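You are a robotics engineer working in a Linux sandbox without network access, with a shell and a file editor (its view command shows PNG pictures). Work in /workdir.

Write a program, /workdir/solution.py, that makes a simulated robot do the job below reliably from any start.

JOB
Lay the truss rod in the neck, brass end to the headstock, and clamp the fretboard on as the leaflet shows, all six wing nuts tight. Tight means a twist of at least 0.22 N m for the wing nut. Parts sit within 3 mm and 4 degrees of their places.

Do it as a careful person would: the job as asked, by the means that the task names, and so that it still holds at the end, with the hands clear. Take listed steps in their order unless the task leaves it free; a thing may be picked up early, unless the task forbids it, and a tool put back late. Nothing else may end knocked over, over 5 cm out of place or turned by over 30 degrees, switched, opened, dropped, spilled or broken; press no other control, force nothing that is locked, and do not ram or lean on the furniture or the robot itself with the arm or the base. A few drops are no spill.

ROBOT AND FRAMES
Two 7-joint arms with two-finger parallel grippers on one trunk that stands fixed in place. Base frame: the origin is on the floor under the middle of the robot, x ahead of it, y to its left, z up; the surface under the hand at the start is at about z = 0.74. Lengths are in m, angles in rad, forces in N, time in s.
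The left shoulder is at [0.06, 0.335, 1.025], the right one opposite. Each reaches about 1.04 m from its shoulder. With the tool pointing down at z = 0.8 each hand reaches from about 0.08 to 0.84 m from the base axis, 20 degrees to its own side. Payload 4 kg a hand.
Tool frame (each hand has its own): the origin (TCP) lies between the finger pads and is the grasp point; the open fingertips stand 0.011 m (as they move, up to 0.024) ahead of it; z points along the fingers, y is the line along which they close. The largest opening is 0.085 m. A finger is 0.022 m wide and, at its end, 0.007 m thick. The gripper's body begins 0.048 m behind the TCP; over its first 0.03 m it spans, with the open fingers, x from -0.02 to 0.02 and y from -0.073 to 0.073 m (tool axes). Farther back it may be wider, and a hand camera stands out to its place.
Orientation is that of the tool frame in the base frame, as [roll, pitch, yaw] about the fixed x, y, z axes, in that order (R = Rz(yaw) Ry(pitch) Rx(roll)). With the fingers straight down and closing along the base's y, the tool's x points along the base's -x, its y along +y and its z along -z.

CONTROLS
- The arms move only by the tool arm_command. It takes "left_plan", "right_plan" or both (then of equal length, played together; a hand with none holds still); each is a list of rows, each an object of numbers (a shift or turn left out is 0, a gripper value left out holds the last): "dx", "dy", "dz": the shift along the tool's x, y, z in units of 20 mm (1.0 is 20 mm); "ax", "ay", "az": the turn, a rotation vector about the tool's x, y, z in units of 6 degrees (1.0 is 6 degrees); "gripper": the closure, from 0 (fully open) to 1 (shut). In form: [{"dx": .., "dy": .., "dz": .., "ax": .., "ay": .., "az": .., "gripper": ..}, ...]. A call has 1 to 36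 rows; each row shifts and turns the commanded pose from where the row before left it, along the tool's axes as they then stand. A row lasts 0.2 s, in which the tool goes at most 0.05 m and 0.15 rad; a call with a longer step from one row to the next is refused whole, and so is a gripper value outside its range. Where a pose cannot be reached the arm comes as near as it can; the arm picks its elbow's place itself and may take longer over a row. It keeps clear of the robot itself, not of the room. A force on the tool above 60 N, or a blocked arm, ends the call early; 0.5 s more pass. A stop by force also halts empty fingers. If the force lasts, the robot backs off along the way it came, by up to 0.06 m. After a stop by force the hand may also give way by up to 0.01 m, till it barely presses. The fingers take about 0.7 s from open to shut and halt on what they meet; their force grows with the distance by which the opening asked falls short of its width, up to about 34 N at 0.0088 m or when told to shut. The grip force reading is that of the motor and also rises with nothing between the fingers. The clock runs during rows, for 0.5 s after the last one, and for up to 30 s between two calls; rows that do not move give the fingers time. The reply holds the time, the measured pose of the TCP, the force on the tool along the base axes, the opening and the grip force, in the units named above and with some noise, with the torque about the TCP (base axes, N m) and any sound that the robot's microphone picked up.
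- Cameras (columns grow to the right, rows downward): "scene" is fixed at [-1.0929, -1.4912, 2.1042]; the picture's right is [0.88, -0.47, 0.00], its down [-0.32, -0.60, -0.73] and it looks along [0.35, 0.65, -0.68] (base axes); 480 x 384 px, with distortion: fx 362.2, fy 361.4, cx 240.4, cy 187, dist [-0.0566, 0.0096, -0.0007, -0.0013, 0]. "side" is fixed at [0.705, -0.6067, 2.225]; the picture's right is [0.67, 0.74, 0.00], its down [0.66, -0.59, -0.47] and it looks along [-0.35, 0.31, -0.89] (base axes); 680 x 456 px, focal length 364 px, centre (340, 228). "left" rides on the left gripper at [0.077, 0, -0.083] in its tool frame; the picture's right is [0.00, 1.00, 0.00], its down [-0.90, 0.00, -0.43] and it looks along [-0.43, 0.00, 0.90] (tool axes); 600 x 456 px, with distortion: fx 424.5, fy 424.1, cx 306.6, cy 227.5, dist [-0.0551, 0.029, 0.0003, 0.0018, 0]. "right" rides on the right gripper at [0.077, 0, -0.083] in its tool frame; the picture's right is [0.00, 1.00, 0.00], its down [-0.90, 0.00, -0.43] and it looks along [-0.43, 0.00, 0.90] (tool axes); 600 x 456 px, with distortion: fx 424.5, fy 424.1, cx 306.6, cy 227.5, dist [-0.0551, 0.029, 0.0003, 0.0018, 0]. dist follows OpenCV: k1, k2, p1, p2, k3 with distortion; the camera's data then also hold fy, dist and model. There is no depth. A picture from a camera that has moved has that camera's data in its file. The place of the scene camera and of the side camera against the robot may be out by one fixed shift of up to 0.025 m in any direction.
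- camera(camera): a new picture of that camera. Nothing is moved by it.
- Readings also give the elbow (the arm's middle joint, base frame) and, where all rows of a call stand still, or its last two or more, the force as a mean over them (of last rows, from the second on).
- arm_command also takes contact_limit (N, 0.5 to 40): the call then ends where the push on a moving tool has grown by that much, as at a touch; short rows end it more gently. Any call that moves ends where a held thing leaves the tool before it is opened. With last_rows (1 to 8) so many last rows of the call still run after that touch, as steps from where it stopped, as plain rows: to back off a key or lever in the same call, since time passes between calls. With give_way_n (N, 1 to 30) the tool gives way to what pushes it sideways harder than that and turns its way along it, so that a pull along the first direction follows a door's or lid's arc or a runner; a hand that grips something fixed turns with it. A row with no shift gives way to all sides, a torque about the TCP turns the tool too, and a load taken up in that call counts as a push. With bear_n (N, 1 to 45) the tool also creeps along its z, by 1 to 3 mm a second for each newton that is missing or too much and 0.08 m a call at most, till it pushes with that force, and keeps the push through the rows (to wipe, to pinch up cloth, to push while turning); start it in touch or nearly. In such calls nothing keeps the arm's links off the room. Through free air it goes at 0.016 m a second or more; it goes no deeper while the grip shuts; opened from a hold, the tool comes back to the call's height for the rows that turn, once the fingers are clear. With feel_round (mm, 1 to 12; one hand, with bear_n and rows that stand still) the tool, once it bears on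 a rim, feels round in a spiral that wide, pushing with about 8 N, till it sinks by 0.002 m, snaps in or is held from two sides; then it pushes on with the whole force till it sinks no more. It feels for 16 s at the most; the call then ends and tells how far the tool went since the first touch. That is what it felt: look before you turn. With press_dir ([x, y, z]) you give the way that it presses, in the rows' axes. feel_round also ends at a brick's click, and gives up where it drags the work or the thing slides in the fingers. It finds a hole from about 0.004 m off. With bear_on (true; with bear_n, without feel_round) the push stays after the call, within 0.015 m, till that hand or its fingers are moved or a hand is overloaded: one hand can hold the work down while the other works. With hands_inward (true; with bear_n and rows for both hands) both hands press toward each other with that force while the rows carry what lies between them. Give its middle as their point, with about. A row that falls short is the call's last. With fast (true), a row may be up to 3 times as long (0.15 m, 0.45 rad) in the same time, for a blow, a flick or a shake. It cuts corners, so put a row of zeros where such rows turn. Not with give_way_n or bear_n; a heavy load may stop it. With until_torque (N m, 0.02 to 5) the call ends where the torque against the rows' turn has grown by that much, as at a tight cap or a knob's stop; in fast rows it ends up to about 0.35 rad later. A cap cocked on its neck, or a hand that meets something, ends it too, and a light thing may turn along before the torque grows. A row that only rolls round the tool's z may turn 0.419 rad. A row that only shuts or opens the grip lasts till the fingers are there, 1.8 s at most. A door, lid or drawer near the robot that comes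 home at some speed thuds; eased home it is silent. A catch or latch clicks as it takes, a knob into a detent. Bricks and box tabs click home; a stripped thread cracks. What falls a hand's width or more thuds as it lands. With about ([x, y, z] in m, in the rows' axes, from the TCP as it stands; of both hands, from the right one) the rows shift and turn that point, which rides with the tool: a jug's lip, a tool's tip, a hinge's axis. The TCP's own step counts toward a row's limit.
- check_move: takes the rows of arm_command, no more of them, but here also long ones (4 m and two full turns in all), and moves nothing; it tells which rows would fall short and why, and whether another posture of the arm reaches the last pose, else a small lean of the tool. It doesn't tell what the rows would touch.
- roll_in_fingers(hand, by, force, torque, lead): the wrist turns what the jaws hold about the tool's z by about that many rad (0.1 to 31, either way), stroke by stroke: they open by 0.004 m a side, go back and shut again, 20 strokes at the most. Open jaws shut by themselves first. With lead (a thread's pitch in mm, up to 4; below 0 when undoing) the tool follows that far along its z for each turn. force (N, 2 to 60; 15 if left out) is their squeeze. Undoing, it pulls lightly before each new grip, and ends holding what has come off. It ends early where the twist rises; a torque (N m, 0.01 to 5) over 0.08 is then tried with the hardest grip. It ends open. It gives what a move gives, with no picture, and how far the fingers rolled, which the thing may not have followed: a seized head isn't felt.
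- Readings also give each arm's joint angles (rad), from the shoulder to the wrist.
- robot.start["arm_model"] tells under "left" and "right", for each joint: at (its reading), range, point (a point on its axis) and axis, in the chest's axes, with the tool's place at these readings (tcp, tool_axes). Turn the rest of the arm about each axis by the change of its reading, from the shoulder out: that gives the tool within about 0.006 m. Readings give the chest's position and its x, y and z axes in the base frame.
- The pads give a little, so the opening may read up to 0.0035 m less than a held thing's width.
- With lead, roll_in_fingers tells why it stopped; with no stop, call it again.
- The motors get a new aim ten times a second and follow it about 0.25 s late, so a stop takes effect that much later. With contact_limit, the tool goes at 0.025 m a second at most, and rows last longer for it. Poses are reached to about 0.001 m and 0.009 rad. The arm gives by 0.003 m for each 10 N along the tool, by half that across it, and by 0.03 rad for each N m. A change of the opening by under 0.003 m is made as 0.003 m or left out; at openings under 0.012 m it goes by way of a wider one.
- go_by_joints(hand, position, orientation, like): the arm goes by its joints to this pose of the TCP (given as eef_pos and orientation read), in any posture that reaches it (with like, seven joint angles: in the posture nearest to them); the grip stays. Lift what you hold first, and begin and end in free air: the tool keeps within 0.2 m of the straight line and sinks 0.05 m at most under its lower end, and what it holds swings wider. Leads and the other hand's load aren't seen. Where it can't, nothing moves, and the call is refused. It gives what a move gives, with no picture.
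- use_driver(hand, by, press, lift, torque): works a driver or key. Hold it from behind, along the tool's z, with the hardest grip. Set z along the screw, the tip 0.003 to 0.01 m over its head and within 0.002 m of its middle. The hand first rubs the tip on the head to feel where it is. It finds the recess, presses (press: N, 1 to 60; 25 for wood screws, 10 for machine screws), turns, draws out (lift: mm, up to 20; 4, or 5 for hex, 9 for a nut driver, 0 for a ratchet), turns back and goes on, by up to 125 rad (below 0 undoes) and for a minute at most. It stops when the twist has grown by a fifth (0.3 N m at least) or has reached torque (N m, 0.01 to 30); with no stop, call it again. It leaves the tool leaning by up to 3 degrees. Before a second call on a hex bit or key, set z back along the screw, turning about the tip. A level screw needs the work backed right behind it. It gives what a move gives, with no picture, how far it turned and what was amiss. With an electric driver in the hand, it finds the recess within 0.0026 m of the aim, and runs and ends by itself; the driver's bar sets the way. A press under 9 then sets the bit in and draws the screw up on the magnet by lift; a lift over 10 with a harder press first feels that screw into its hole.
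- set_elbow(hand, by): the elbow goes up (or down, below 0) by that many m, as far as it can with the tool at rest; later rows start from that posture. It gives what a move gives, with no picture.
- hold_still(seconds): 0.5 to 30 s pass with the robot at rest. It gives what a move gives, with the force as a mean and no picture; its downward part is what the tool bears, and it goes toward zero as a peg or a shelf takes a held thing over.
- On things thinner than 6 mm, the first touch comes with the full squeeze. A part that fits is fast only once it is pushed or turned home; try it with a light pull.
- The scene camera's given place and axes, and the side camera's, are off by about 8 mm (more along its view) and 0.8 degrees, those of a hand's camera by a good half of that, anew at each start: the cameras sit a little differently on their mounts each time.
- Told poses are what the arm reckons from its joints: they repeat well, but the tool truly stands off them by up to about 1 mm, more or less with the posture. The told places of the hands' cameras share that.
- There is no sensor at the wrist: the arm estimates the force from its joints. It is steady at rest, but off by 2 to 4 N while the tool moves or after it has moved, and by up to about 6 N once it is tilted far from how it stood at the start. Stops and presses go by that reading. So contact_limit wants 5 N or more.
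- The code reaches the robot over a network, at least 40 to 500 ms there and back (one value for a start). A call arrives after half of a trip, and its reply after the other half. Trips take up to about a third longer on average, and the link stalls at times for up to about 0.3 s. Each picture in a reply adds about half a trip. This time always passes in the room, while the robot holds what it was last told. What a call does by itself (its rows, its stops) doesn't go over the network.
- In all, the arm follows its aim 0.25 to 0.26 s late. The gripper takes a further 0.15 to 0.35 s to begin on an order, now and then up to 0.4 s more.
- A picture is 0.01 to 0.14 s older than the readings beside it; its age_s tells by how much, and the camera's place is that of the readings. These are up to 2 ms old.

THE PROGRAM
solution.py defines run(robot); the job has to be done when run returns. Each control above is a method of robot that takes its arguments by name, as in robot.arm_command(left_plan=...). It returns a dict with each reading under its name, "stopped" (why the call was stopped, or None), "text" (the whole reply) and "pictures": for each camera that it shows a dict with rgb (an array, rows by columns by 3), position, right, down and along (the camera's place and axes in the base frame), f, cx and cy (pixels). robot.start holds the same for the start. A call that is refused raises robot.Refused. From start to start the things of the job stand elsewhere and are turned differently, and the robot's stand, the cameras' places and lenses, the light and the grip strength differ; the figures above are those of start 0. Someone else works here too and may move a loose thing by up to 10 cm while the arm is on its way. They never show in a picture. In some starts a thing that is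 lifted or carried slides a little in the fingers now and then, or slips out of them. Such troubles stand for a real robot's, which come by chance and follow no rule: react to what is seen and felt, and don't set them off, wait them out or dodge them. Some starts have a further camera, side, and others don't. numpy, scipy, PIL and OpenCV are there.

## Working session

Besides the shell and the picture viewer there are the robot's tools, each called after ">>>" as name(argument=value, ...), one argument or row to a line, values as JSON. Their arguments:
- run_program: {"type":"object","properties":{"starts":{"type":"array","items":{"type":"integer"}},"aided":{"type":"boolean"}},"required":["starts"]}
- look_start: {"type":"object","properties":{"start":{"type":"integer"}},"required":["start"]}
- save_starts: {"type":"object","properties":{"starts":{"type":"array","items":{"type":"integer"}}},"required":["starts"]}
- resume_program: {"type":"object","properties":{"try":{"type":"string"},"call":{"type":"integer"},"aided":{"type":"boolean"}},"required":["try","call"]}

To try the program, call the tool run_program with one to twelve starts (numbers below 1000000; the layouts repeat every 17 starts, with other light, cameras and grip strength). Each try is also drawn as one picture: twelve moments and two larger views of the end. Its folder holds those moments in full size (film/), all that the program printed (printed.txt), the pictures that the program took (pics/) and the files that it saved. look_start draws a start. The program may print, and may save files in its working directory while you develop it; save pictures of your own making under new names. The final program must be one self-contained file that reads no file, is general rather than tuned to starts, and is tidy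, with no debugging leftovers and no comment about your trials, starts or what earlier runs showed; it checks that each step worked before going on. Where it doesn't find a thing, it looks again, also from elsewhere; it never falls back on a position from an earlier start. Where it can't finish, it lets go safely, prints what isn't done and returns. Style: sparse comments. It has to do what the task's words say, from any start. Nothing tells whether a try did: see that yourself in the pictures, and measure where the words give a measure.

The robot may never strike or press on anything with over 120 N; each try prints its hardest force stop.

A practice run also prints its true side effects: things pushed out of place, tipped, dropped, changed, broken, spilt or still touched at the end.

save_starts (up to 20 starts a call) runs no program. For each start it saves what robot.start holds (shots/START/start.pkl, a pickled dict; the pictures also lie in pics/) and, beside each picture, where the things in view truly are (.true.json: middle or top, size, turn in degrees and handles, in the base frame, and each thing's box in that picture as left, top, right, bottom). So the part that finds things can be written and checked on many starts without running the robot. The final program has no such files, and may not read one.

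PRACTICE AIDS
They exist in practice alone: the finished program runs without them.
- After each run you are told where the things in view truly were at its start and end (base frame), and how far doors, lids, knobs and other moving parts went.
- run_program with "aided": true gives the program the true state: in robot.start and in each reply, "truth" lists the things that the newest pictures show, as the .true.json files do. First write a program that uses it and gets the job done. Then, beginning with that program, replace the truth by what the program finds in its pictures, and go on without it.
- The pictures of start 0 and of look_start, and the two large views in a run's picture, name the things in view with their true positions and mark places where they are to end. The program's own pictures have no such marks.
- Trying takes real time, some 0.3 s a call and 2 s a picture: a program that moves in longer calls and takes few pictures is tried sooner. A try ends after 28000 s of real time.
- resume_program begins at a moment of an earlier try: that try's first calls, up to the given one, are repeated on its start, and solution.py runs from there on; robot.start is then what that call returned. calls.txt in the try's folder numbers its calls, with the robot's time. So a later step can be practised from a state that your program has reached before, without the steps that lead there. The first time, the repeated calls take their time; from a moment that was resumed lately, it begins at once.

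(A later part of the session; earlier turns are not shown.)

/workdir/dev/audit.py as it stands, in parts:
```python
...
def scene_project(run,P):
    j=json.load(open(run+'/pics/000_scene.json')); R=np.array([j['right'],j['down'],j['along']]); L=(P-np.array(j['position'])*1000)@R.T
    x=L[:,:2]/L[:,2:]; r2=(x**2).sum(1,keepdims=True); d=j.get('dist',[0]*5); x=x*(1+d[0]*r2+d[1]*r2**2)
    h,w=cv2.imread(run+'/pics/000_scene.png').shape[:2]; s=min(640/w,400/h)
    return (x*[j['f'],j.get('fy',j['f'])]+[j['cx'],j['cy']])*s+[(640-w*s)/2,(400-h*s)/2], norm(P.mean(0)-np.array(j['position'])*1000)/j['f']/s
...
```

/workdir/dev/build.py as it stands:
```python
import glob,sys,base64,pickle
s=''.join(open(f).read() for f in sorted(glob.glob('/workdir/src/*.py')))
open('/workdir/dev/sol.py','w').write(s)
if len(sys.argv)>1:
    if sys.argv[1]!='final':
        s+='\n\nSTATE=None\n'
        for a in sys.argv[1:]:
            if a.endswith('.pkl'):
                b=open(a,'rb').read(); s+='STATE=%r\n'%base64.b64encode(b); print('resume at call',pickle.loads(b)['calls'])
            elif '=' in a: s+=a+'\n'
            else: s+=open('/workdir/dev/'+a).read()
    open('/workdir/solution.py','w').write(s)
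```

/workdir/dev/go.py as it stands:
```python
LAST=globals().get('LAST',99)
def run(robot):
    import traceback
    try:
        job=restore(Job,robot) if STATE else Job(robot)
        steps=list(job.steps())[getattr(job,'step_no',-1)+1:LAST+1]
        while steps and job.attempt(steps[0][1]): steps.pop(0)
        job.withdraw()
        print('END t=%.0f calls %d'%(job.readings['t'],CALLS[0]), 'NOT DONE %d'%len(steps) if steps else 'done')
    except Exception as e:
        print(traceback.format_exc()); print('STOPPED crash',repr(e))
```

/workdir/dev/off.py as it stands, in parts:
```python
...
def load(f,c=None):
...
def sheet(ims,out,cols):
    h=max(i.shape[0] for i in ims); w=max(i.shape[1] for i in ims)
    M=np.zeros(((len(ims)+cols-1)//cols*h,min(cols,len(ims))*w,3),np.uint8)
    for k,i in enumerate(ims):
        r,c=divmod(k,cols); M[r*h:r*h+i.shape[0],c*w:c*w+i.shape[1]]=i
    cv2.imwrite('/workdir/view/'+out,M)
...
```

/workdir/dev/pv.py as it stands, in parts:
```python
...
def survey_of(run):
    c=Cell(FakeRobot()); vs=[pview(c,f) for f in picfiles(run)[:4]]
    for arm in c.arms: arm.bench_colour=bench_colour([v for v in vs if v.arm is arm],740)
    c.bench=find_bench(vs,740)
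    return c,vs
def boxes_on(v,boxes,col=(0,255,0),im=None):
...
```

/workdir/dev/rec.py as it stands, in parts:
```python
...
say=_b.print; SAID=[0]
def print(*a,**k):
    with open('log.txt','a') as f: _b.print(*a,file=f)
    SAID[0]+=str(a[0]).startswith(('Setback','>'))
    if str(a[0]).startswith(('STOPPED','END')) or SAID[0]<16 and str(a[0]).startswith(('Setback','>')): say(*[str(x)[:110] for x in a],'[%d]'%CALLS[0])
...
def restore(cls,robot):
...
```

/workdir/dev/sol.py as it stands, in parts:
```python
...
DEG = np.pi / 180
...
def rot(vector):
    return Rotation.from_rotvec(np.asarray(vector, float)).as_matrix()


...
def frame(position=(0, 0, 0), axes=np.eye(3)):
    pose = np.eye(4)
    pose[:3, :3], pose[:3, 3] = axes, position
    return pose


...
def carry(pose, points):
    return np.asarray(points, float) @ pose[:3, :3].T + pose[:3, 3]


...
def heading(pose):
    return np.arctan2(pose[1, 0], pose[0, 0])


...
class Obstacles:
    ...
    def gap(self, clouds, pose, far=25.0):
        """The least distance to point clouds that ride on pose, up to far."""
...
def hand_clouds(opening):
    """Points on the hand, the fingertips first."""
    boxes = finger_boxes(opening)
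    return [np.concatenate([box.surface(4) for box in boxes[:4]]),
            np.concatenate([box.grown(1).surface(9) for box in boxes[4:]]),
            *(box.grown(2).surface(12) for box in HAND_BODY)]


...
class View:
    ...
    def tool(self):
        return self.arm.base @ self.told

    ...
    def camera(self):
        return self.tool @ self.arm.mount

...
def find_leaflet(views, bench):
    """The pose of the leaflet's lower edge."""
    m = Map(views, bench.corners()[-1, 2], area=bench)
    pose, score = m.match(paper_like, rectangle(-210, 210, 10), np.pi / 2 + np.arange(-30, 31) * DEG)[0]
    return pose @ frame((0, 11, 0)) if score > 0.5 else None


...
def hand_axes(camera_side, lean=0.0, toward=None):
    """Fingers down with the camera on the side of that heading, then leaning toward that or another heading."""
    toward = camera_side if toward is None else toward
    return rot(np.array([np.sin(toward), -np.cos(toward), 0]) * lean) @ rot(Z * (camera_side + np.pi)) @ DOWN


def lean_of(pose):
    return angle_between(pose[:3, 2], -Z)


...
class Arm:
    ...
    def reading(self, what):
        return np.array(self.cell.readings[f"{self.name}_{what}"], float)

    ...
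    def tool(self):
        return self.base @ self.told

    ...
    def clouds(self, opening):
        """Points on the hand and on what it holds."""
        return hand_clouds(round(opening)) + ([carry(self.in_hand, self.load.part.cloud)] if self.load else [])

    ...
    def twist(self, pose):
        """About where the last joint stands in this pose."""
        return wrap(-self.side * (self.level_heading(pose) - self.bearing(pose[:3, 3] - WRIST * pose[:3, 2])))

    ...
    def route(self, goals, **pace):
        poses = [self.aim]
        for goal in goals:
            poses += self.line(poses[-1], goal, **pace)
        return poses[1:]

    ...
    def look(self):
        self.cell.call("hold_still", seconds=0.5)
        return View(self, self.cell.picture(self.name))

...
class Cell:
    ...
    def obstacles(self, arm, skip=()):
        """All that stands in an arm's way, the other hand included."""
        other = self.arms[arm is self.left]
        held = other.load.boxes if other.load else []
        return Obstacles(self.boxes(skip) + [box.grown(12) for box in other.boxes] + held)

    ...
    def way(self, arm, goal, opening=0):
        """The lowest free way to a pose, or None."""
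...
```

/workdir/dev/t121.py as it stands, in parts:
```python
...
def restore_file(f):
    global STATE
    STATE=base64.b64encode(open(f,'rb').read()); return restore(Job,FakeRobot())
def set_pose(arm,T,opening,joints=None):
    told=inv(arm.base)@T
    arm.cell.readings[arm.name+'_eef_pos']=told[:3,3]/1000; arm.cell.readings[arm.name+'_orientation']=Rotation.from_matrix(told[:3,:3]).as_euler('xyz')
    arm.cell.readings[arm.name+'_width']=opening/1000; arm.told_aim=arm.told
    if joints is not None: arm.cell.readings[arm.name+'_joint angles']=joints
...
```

View /workdir/view/audit.png

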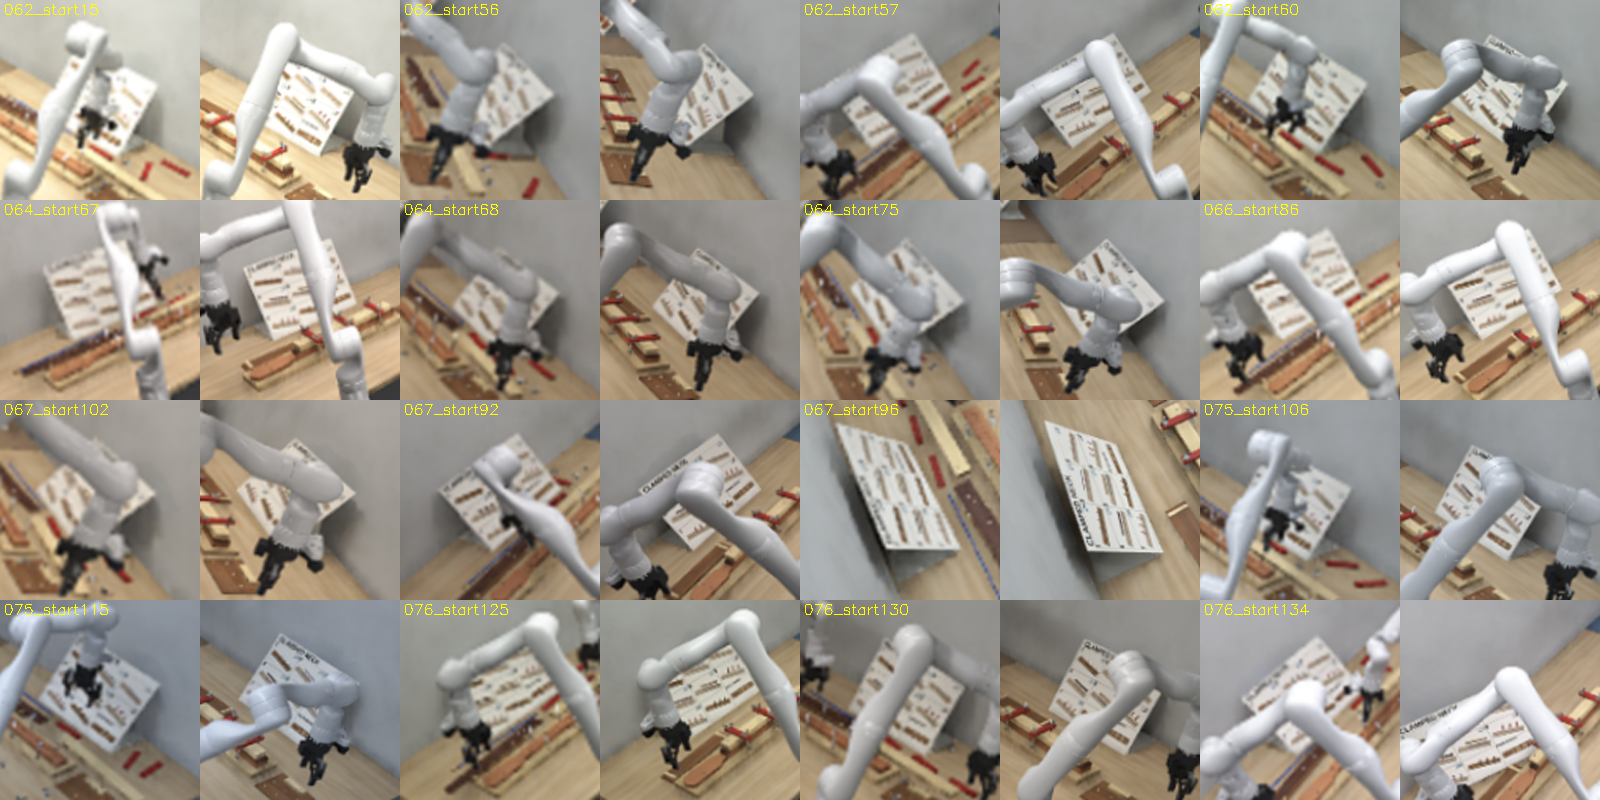

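```bash
cd /workdir && cat > dev/t122.py <<'E'
from audit import *
run='/workdir/runs/067_start96'
c,vs=survey_of(run); L=find_leaflet(vs,c.bench); print(L[:3,3],heading(L)/DEG)
fs=sorted(glob.glob(run+'/film/*.png')); G=[cv2.imread(f,0).astype(np.float32) for f in fs]
P=carry(L@frame(axes=rot(X*30*DEG)),np.array([(x,0,z) for x in (-160,160) for z in (50,250)])); uv,mm=scene_project(run,P)
for f,b in zip(fs,G):
    out=[]
    for u,v in np.int32(uv):
        h,r=8,7; m=cv2.matchTemplate(b[v-h-r:v+h+r+1,u-h-r:u+h+r+1],G[0][v-h:v+h+1,u-h:u+h+1],cv2.TM_CCOEFF_NORMED); out.append((tuple(int(x) for x in np.array(np.unravel_index(m.argmax(),m.shape))-r),round(float(m.max()),2)))
    print(os.path.basename(f),out)
print(mm)
E
cd dev && python3 t122.py; cut -c1-210 ../runs/067_start96/log.txt | grep -E "##|take|Setback|stopped|>|unwound" | head -60
```

```text
[799.    92.19 740.  ] 89.00000000000001
00_0s.png [((0, 0), 1.0), ((0, 0), 1.0), ((0, 0), 1.0), ((0, 0), 1.0)]
01_56s.png [((0, 0), 0.94), ((0, 0), 0.98), ((0, 0), 0.97), ((0, 0), 0.98)]
02_126s.png [((0, 0), 0.96), ((0, 0), 0.98), ((0, -7), 0.92), ((0, 0), 0.97)]
03_228s.png [((0, 0), 0.95), ((0, 0), 0.98), ((0, 0), 0.97), ((0, 0), 0.98)]
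04_366s.png [((0, 0), 0.95), ((0, 0), 0.98), ((0, 0), 0.97), ((0, 0), 0.97)]
05_570s.png [((0, 0), 0.96), ((0, 0), 0.98), ((0, 0), 0.97), ((0, 0), 0.98)]
06_832s.png [((0, 0), 0.95), ((0, 0), 0.98), ((0, 0), 0.97), ((0, 0), 0.98)]
07_1033s.png [((0, 0), 0.94), ((0, 0), 0.98), ((0, 0), 0.97), ((0, 0), 0.98)]
08_1286s.png [((1, 5), 0.9), ((0, 5), 0.97), ((2, 2), 0.97), ((1, 1), 0.95)]
09_1667s.png [((1, 5), 0.9), ((0, 5), 0.97), ((2, 2), 0.96), ((1, 1), 0.96)]
10_2051s.png [((1, 5), 0.9), ((0, 5), 0.97), ((2, 1), 0.95), ((1, 1), 0.96)]
11_2485s.png [((1, 5), 0.92), ((0, 5), 0.97), ((2, 2), 0.96), ((1, 1), 0.97)]
4.571361033042194
## step -1 set_up call 0 t=0
## step 0 lay_rod call 55 t=98
  [61] take truss rod [757.89 321.07 748.06] yaw 88.2 tilt 0.0 left: width 6 open 18 lean 0 twist 1.6 stretch 700 cost 1.4 -> goal tilt 0 lean 0 twist 1.2
## step 1 put call 89 t=170
  [103] take pin [ 579.08 -247.44  780.72] yaw 95.2 tilt 0.0 right: width 5 open 17 lean 0 twist -0.1 stretch 532 cost 0.5 -> goal tilt 0 lean 0 twist 0.1
## step 2 put call 121 t=224
  [127] take pin [ 583.83 -303.17  780.46] yaw 95.2 tilt 0.0 right: width 5 open 17 lean 24 twist -0.3 stretch 401 cost 1.5 -> goal tilt 0 lean 24 twist -0.1
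## step 3 put call 150 t=282
  [153] take fretboard [691.23 347.33 762.7 ] yaw 93.0 tilt 0.0 left: width 50 open 60 lean 10 twist 1.4 stretch 641 cost 1.1 -> goal tilt 0 lean 10 twist 1.0
## step 4 put call 208 t=400
  [213] take caul [ 680.15 -139.53  762.61] yaw 90.2 tilt 0.0 right: width 50 open 60 lean 0 twist 1.3 stretch 646 cost 1.2 -> goal tilt 0 lean 0 twist 0.9
## step 5 put call 247 t=471
  [253] take clamp bar [750.72  23.76 751.66] yaw 82.1 tilt 0.0 right: width 25 open 37 lean 20 twist 1.1 stretch 721 cost 1.8 -> goal tilt 0 lean 20 twist -0.6
## step 6 put call 273 t=528
  [276] take clamp bar [ 746.69 -162.41  751.28] yaw 81.5 tilt 0.0 right: width 25 open 37 lean 0 twist 1.2 stretch 710 cost 1.1 -> goal tilt 0 lean 0 twist -0.7
## step 7 put call 296 t=576
  [301] take clamp bar [ 744.8  -344.3   751.21] yaw 88.8 tilt 0.0 right: width 25 open 37 lean 20 twist 1.7 stretch 694 cost 2.1 -> goal tilt 0 lean 20 twist -1.0
## step 8 run_down call 324 t=637
  [332] take wing nut [ 591.42 -212.    756.99] yaw 160.4 tilt 90.0 right: width 18 open 30 lean 10 twist -0.5 stretch 601 cost 1.5 -> goal tilt 90 lean 13 twist 2.4
  [353] take wing nut [398.95  84.24 748.18] yaw 1.2 tilt 90.0 right: width 38 open 50 lean 54 twist 1.2 stretch 382 cost 2.6 -> goal tilt 0 lean 36 twist 0.8
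  [376] take wing nut [397.05   0.4  740.08] yaw 3.9 tilt 0.0 right: width 17 open 29 lean 0 twist -0.7 stretch 478 cost 0.5 -> goal tilt 0 lean 0 twist -0.0
## step 9 run_down call 415 t=895
  [421] take wing nut [ 491.92 -244.36  756.7 ] yaw -19.6 tilt 90.0 right: width 32 ROUGH open 44 lean 10 twist -1.2 stretch 452 cost 1.9 -> goal tilt 90 lean 13 twist -1.7
  [441] take wing nut [400.29  84.31 748.14] yaw -1.2 tilt 90.0 right: width 38 open 50 lean 54 twist 1.1 stretch 373 cost 2.7 -> goal tilt 0 lean 36 twist 0.8
  [464] take wing nut [396.79   1.37 740.09] yaw 88.7 tilt 0.0 right: width 17 open 29 lean 0 twist 0.8 stretch 479 cost 0.6 -> goal tilt 0 lean 0 twist 0.0
## step 10 run_down call 503 t=1144
  [509] take wing nut [ 909.89 -169.7   748.51] yaw -152.5 tilt 90.0 right: width 22 ROUGH open 34 lean 36 twist 0.4 stretch 675 cost 3.4 -> goal tilt 90 lean 35 twist -1.1
  [527] take wing nut [409.46   5.61 748.26] yaw -126.9 tilt 90.0 left: width 18 open 30 lean 20 twist 1.7 stretch 472 cost 1.4 -> goal tilt 90 lean 2 twist -0.7
  [547] take wing nut [385.06  76.65 748.42] yaw 31.7 tilt 90.0 left: width 18 open 30 lean 20 twist 1.6 stretch 403 cost 1.3 -> goal tilt 90 lean 1 twist 2.5
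  [565] take wing nut [399.76  83.81 748.21] yaw 4.1 tilt 90.0 right: width 38 open 50 lean 54 twist 1.3 stretch 395 cost 2.6 -> goal tilt 0 lean 36 twist 0.8
  [588] take wing nut [397.08   0.05 739.93] yaw 3.0 tilt 0.0 left: width 17 open 29 lean 0 twist -0.8 stretch 478 cost 0.7 -> goal tilt 0 lean 0 twist 0.1
## step 11 run_down call 625 t=1502
  [633] take wing nut [ 646.56 -440.33  748.12] yaw 123.9 tilt 90.0 right: width 18 open 30 lean 0 twist -0.8 stretch 605 cost 0.9 -> goal tilt 90 lean 0 twist 2.3
  [654] take wing nut [399.7   82.46 748.24] yaw -0.5 tilt 90.0 right: width 38 open 50 lean 54 twist 1.2 stretch 375 cost 2.7 -> goal tilt 0 lean 36 twist 0.8
  [677] take wing nut [395.71   3.88 739.92] yaw 90.0 tilt 0.0 left: width 17 open 29 lean 0 twist 0.8 stretch 474 cost 0.6 -> goal tilt 0 lean 0 twist 0.1
## step 12 run_down call 714 t=1756
  [722] take wing nut [ 369.24 -419.84  748.37] yaw 41.2 tilt 90.0 right: width 39 open 51 lean 30 twist -0.4 stretch 477 cost 2.3 -> goal tilt 0 lean 60 twist 1.2
  [742] take wing nut [396.8   74.81 739.79] yaw -1.6 tilt 0.0 left: width 17 open 29 lean 0 twist 2.5 stretch 428 cost 0.8 -> goal tilt 0 lean 0 twist -0.2
## step 13 run_down call 780 t=1948
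  [788] take wing nut [ 918.24 -345.89  748.29] yaw -79.1 tilt 90.0 right: width 39 open 51 lean 54 twist 0.3 stretch 595 cost 2.2 -> goal tilt 0 lean 36 twist 0.6
  [808] take wing nut [396.91  -0.35 739.98] yaw 1.7 tilt 0.0 left: width 17 open 29 lean 0 twist -0.8 stretch 478 cost 0.7 -> goal tilt 0 lean 0 twist -0.1
## step 14 tighten call 845 t=2141
## step 15 tighten call 864 t=2182
## step 16 tighten call 889 t=2226
## step 17 tighten call 909 t=2268
## step 18 tighten call 931 t=2308
## step 19 tighten call 953 t=2352
## step 20 tighten call 981 t=2399
## step 21 tighten call 990 t=2414
## step 22 tighten call 999 t=2429
## step 23 tighten call 1009 t=2449
## step 24 check_clamp call 1019 t=2467
```

```bash
cd /workdir && ls runs/067_start96/v05[0-2]* && sed -n '/## step 10/,/take wing nut \[409/p' runs/067_start96/log.txt | cut -c1-220; cat > dev/t123.py <<'E'
from t121 import *
run='/workdir/runs/067_start96'
j=restore_file(run+'/ck_10.pkl'); arm=j.right
fs=[f for f in sorted(glob.glob(run+'/v05[0-2]*.pkl'))]
vs=[load(f,j)[1][0] for f in fs]
set_pose(j.left,frame((430,560,990),hand_axes(.5)),85)
L=Obstacles(j.leaflet); W=Obstacles([j.fixtures[1]])
for f,v in zip(fs,vs):
    print(f[-9:],v.arm.name,v.tool[:3,3].round(),'lean %.0f'%(lean_of(v.tool)/DEG),'opening',v.opening,'leaflet gap %.1f wall %.1f'%(L.gap(hand_clouds(round(v.opening)),v.tool,99),W.gap(hand_clouds(round(v.opening)),v.tool,99)))
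rv=[v for v in vs if v.arm is arm]
for a,b in zip(rv,rv[1:]):
    set_pose(arm,a.tool,a.opening,[0,0,0,1,0,1,arm.twist(a.tool)])
    w=j.way(arm,b.tool,b.opening); cl=arm.clouds(max(a.opening,b.opening)); ob=j.obstacles(arm)
    print('ends %.1f %.1f'%(ob.gap(cl,a.tool),ob.gap(cl,b.tool)),w and len(w),w and [round(L.gap(cl,p,99)) for p in arm.route(w)])
sheet([cv2.resize(boxes_on(v,j.leaflet),(500,380)) for v in vs],'t123.png',4)
E
cd dev && python3 t123.py
```

```text
runs/067_start96/v0506.pkl
runs/067_start96/v0509.pkl
runs/067_start96/v0512.pkl
runs/067_start96/v0524.pkl
runs/067_start96/v0527.pkl
## step 10 run_down call 503 t=1144
  [509] take wing nut [ 909.89 -169.7   748.51] yaw -152.5 tilt 90.0 right: width 22 ROUGH open 34 lean 36 twist 0.4 stretch 675 cost 3.4 -> goal tilt 90 lean 35 twist -1.1
     got width 10.9
   [527] locate wing nut True share 0.88 at [402.  11. 748.] moved 13.1
  [527] take wing nut [409.46   5.61 748.26] yaw -126.9 tilt 90.0 left: width 18 open 30 lean 20 twist 1.7 stretch 472 cost 1.4 -> goal tilt 90 lean 2 twist -0.7
v0506.pkl right [ 877. -205.  808.] lean 43 opening 84.8 leaflet gap 39.9 wall 57.3
v0509.pkl right [ 880. -197.  814.] lean 34 opening 84.8 leaflet gap 30.6 wall 54.5
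v0512.pkl right [ 866. -183.  803.] lean 36 opening 33.7 leaflet gap 5.4 wall 67.3
v0524.pkl right [363.  -1. 820.] lean 25 opening 85.2 leaflet gap 99.0 wall 99.0
v0527.pkl right [408.  -7. 827.] lean 9 opening 85.2 leaflet gap 99.0 wall 99.0
ends 25.0 25.0 1 [38, 36, 34, 33, 32, 31, 31, 30, 30, 31, 32, 31, 33, 36, 40, 44, 44, 46, 49, 53, 57, 55, 50, 45, 40, 36, 32, 31]
ends 25.0 5.1 4 [31, 31, 35, 44, 55, 63, 59, 58, 62, 72, 84, 97, 99, 99, 99, 99, 99, 99, 87, 75, 63, 51, 38, 26, 15, 6, 5, 5, 5]
ends 5.1 25.0 3 [5, 6, 10, 21, 27, 38, 65, 85, 99, 99, 99, 99, 99, 99, 99, 99, 99, 99, 99, 99, 99, 99, 99, 99, 99, 99]
ends 25.0 25.0 1 [99, 99, 99, 99, 99, 99, 99, 99, 99, 99]
```

View /workdir/view/t123.png

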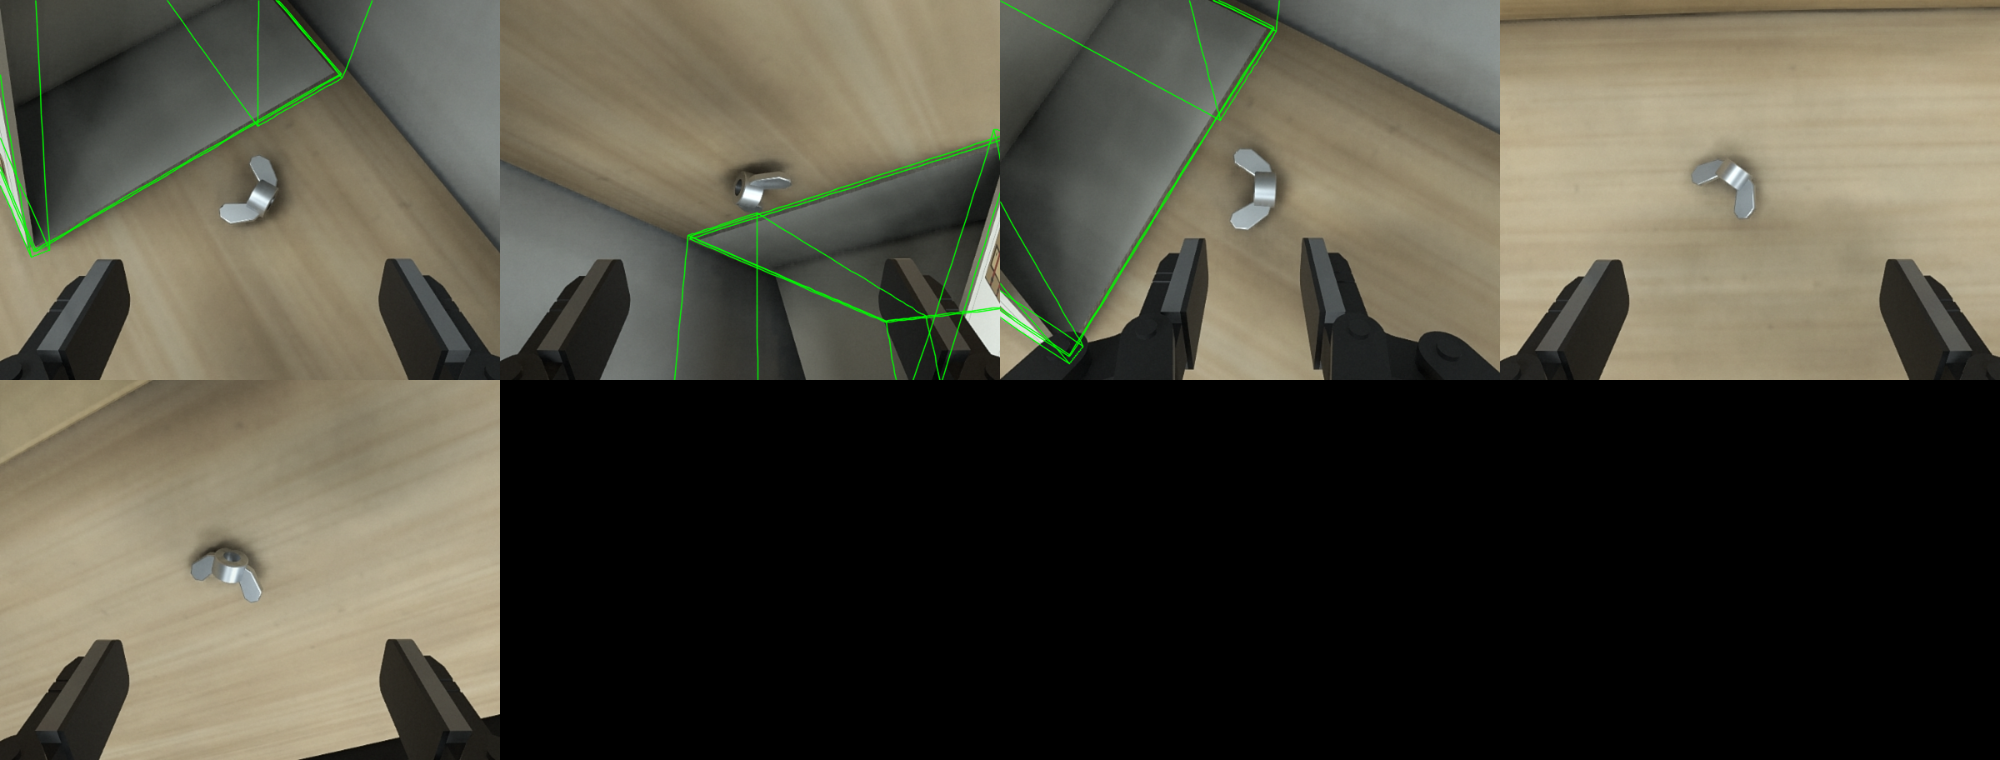

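```bash
cd /workdir && sed -n 510,521p runs/067_start96/calls.txt; cat > dev/x15.py <<'E'
def run(robot):
    job=restore(Job,robot); arm=job.right
    say(repr(arm.tool.round(3).tolist()),arm.opening,arm.reading('joint angles'))
    say('gap',[[round(Obstacles([b]).gap([c],arm.tool,60)) for c in hand_clouds(round(arm.opening))] for b in job.leaflet])
    v=arm.look()
    say([(t['name'],t['centre'],t['yaw']) for t in robot.camera(camera='scene').get('truth',[]) if 'leaflet' in t['name']])
E
python3 dev/build.py rec.py runs/067_start96/ck_10.pkl go.py x15.py
```

```text
510 1176.3 s check_move
511 1183.6 s arm_command
512 1184.0 s camera
513 1187.6 s arm_command
514 1189.4 s arm_command
515 1191.3 s arm_command
516 1192.0 s check_move
517 1203.2 s arm_command
518 1204.9 s arm_command
519 1209.2 s arm_command
520 1210.8 s arm_command
521 1212.7 s arm_command
resume at call 503
```

>>> resume_program(
  try="067_start96",
  call=515,
  aided=true,
)

```text
start 96: the program ran to its end; ended at 1194 s after 3 calls; force stops 0; side effects: fb nut0 is still touched; picture: runs/080_start96/film.png
truly, at the start (base frame, m): blue truss rod middle [0.758, 0.321, 0.745], turned -92.0 degrees; slotted rosewood fretboard middle [0.691, 0.347, 0.76], turned -87.0 degrees; long maple caul middle [0.68, -0.139, 0.752], turned -90.0 degrees; brass locating pin middle [0.579, -0.247, 0.766], turned -85.0 degrees; brass locating pin middle [0.584, -0.303, 0.766], turned -85.0 degrees; red clamp bar middle [0.751, 0.024, 0.746], turned -8.0 degrees; red clamp bar middle [0.747, -0.162, 0.746], turned -9.0 degrees; red clamp bar middle [0.745, -0.344, 0.746], turned -1.0 degrees; wing nut middle [0.906, -0.16, 0.748], turned -153.0 degrees; wing nut middle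 [0.486, -0.253, 0.757], turned -19.0 degrees; wing nut middle [0.377, -0.428, 0.748], turned 42.0 degrees; wing nut middle [0.656, -0.434, 0.748], turned 124.0 degrees; wing nut middle [0.592, -0.202, 0.757], turned 160.0 degrees; wing nut board middle [0.534, -0.28, 0.75], turned -85.0 degrees; neck clamping jig middle [0.557, 0.19, 0.79], turned -90.0 degrees; short brace middle [0.567, -0.564, 0.745], turned 0.0 degrees
truly, at the end (base frame, m): blue truss rod middle [0.557, 0.114, 0.783], turned -90.0 degrees; slotted rosewood fretboard middle [0.557, 0.105, 0.791], turned -90.0 degrees; long maple caul middle [0.557, 0.106, 0.806], turned -90.0 degrees; red clamp bar middle [0.558, -0.045, 0.824], turned -90.0 degrees; red clamp bar middle [0.557, 0.105, 0.824], turned -90.0 degrees; red clamp bar middle [0.557, 0.255, 0.824], turned -90.0 degrees; wing nut middle [0.905, -0.15, 0.794], turned -100.0 degrees; leaflet middle [0.89, 0.089, 0.873], turned -90.0 degrees; black speed knob middle [0.429, 0.811, 0.747], turned -90.0 degrees; black speed knob middle [0.367, 0.823, 0.747], turned -90.0 degrees; wing nut board middle [0.534, -0.28, 0.75], turned -85.0 degrees; hardware board middle [0.562, 0.835, 0.75], turned -90.0 degrees; black speed knob middle [0.429, 0.873, 0.747], turned -90.0 degrees; black speed knob middle [0.367, 0.885, 0.747], turned -90.0 degrees; cream switch disc middle [0.542, 0.883, 0.758], turned -90.0 degrees; fretboard rest middle [0.691, 0.347, 0.748], turned -87.0 degrees
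[[0.7, 0.498, 0.512, 888.479], [0.402, -0.867, 0.294, -168.979], [0.591, 0.0, -0.807, 812.749], [0.0, 0.0, 0.0, 1.0]] 10.9 [ 0.32  1.22  0.66  0.84 -1.21  0.82  1.  ]
gap [[33, 7, 7, -4, 23, 60], [55, 60, 60, 60, 60, 60], [35, 49, 60, 8, 60, 60]]
[('leaflet', [0.89, 0.089, 0.873], -90.0)]
```

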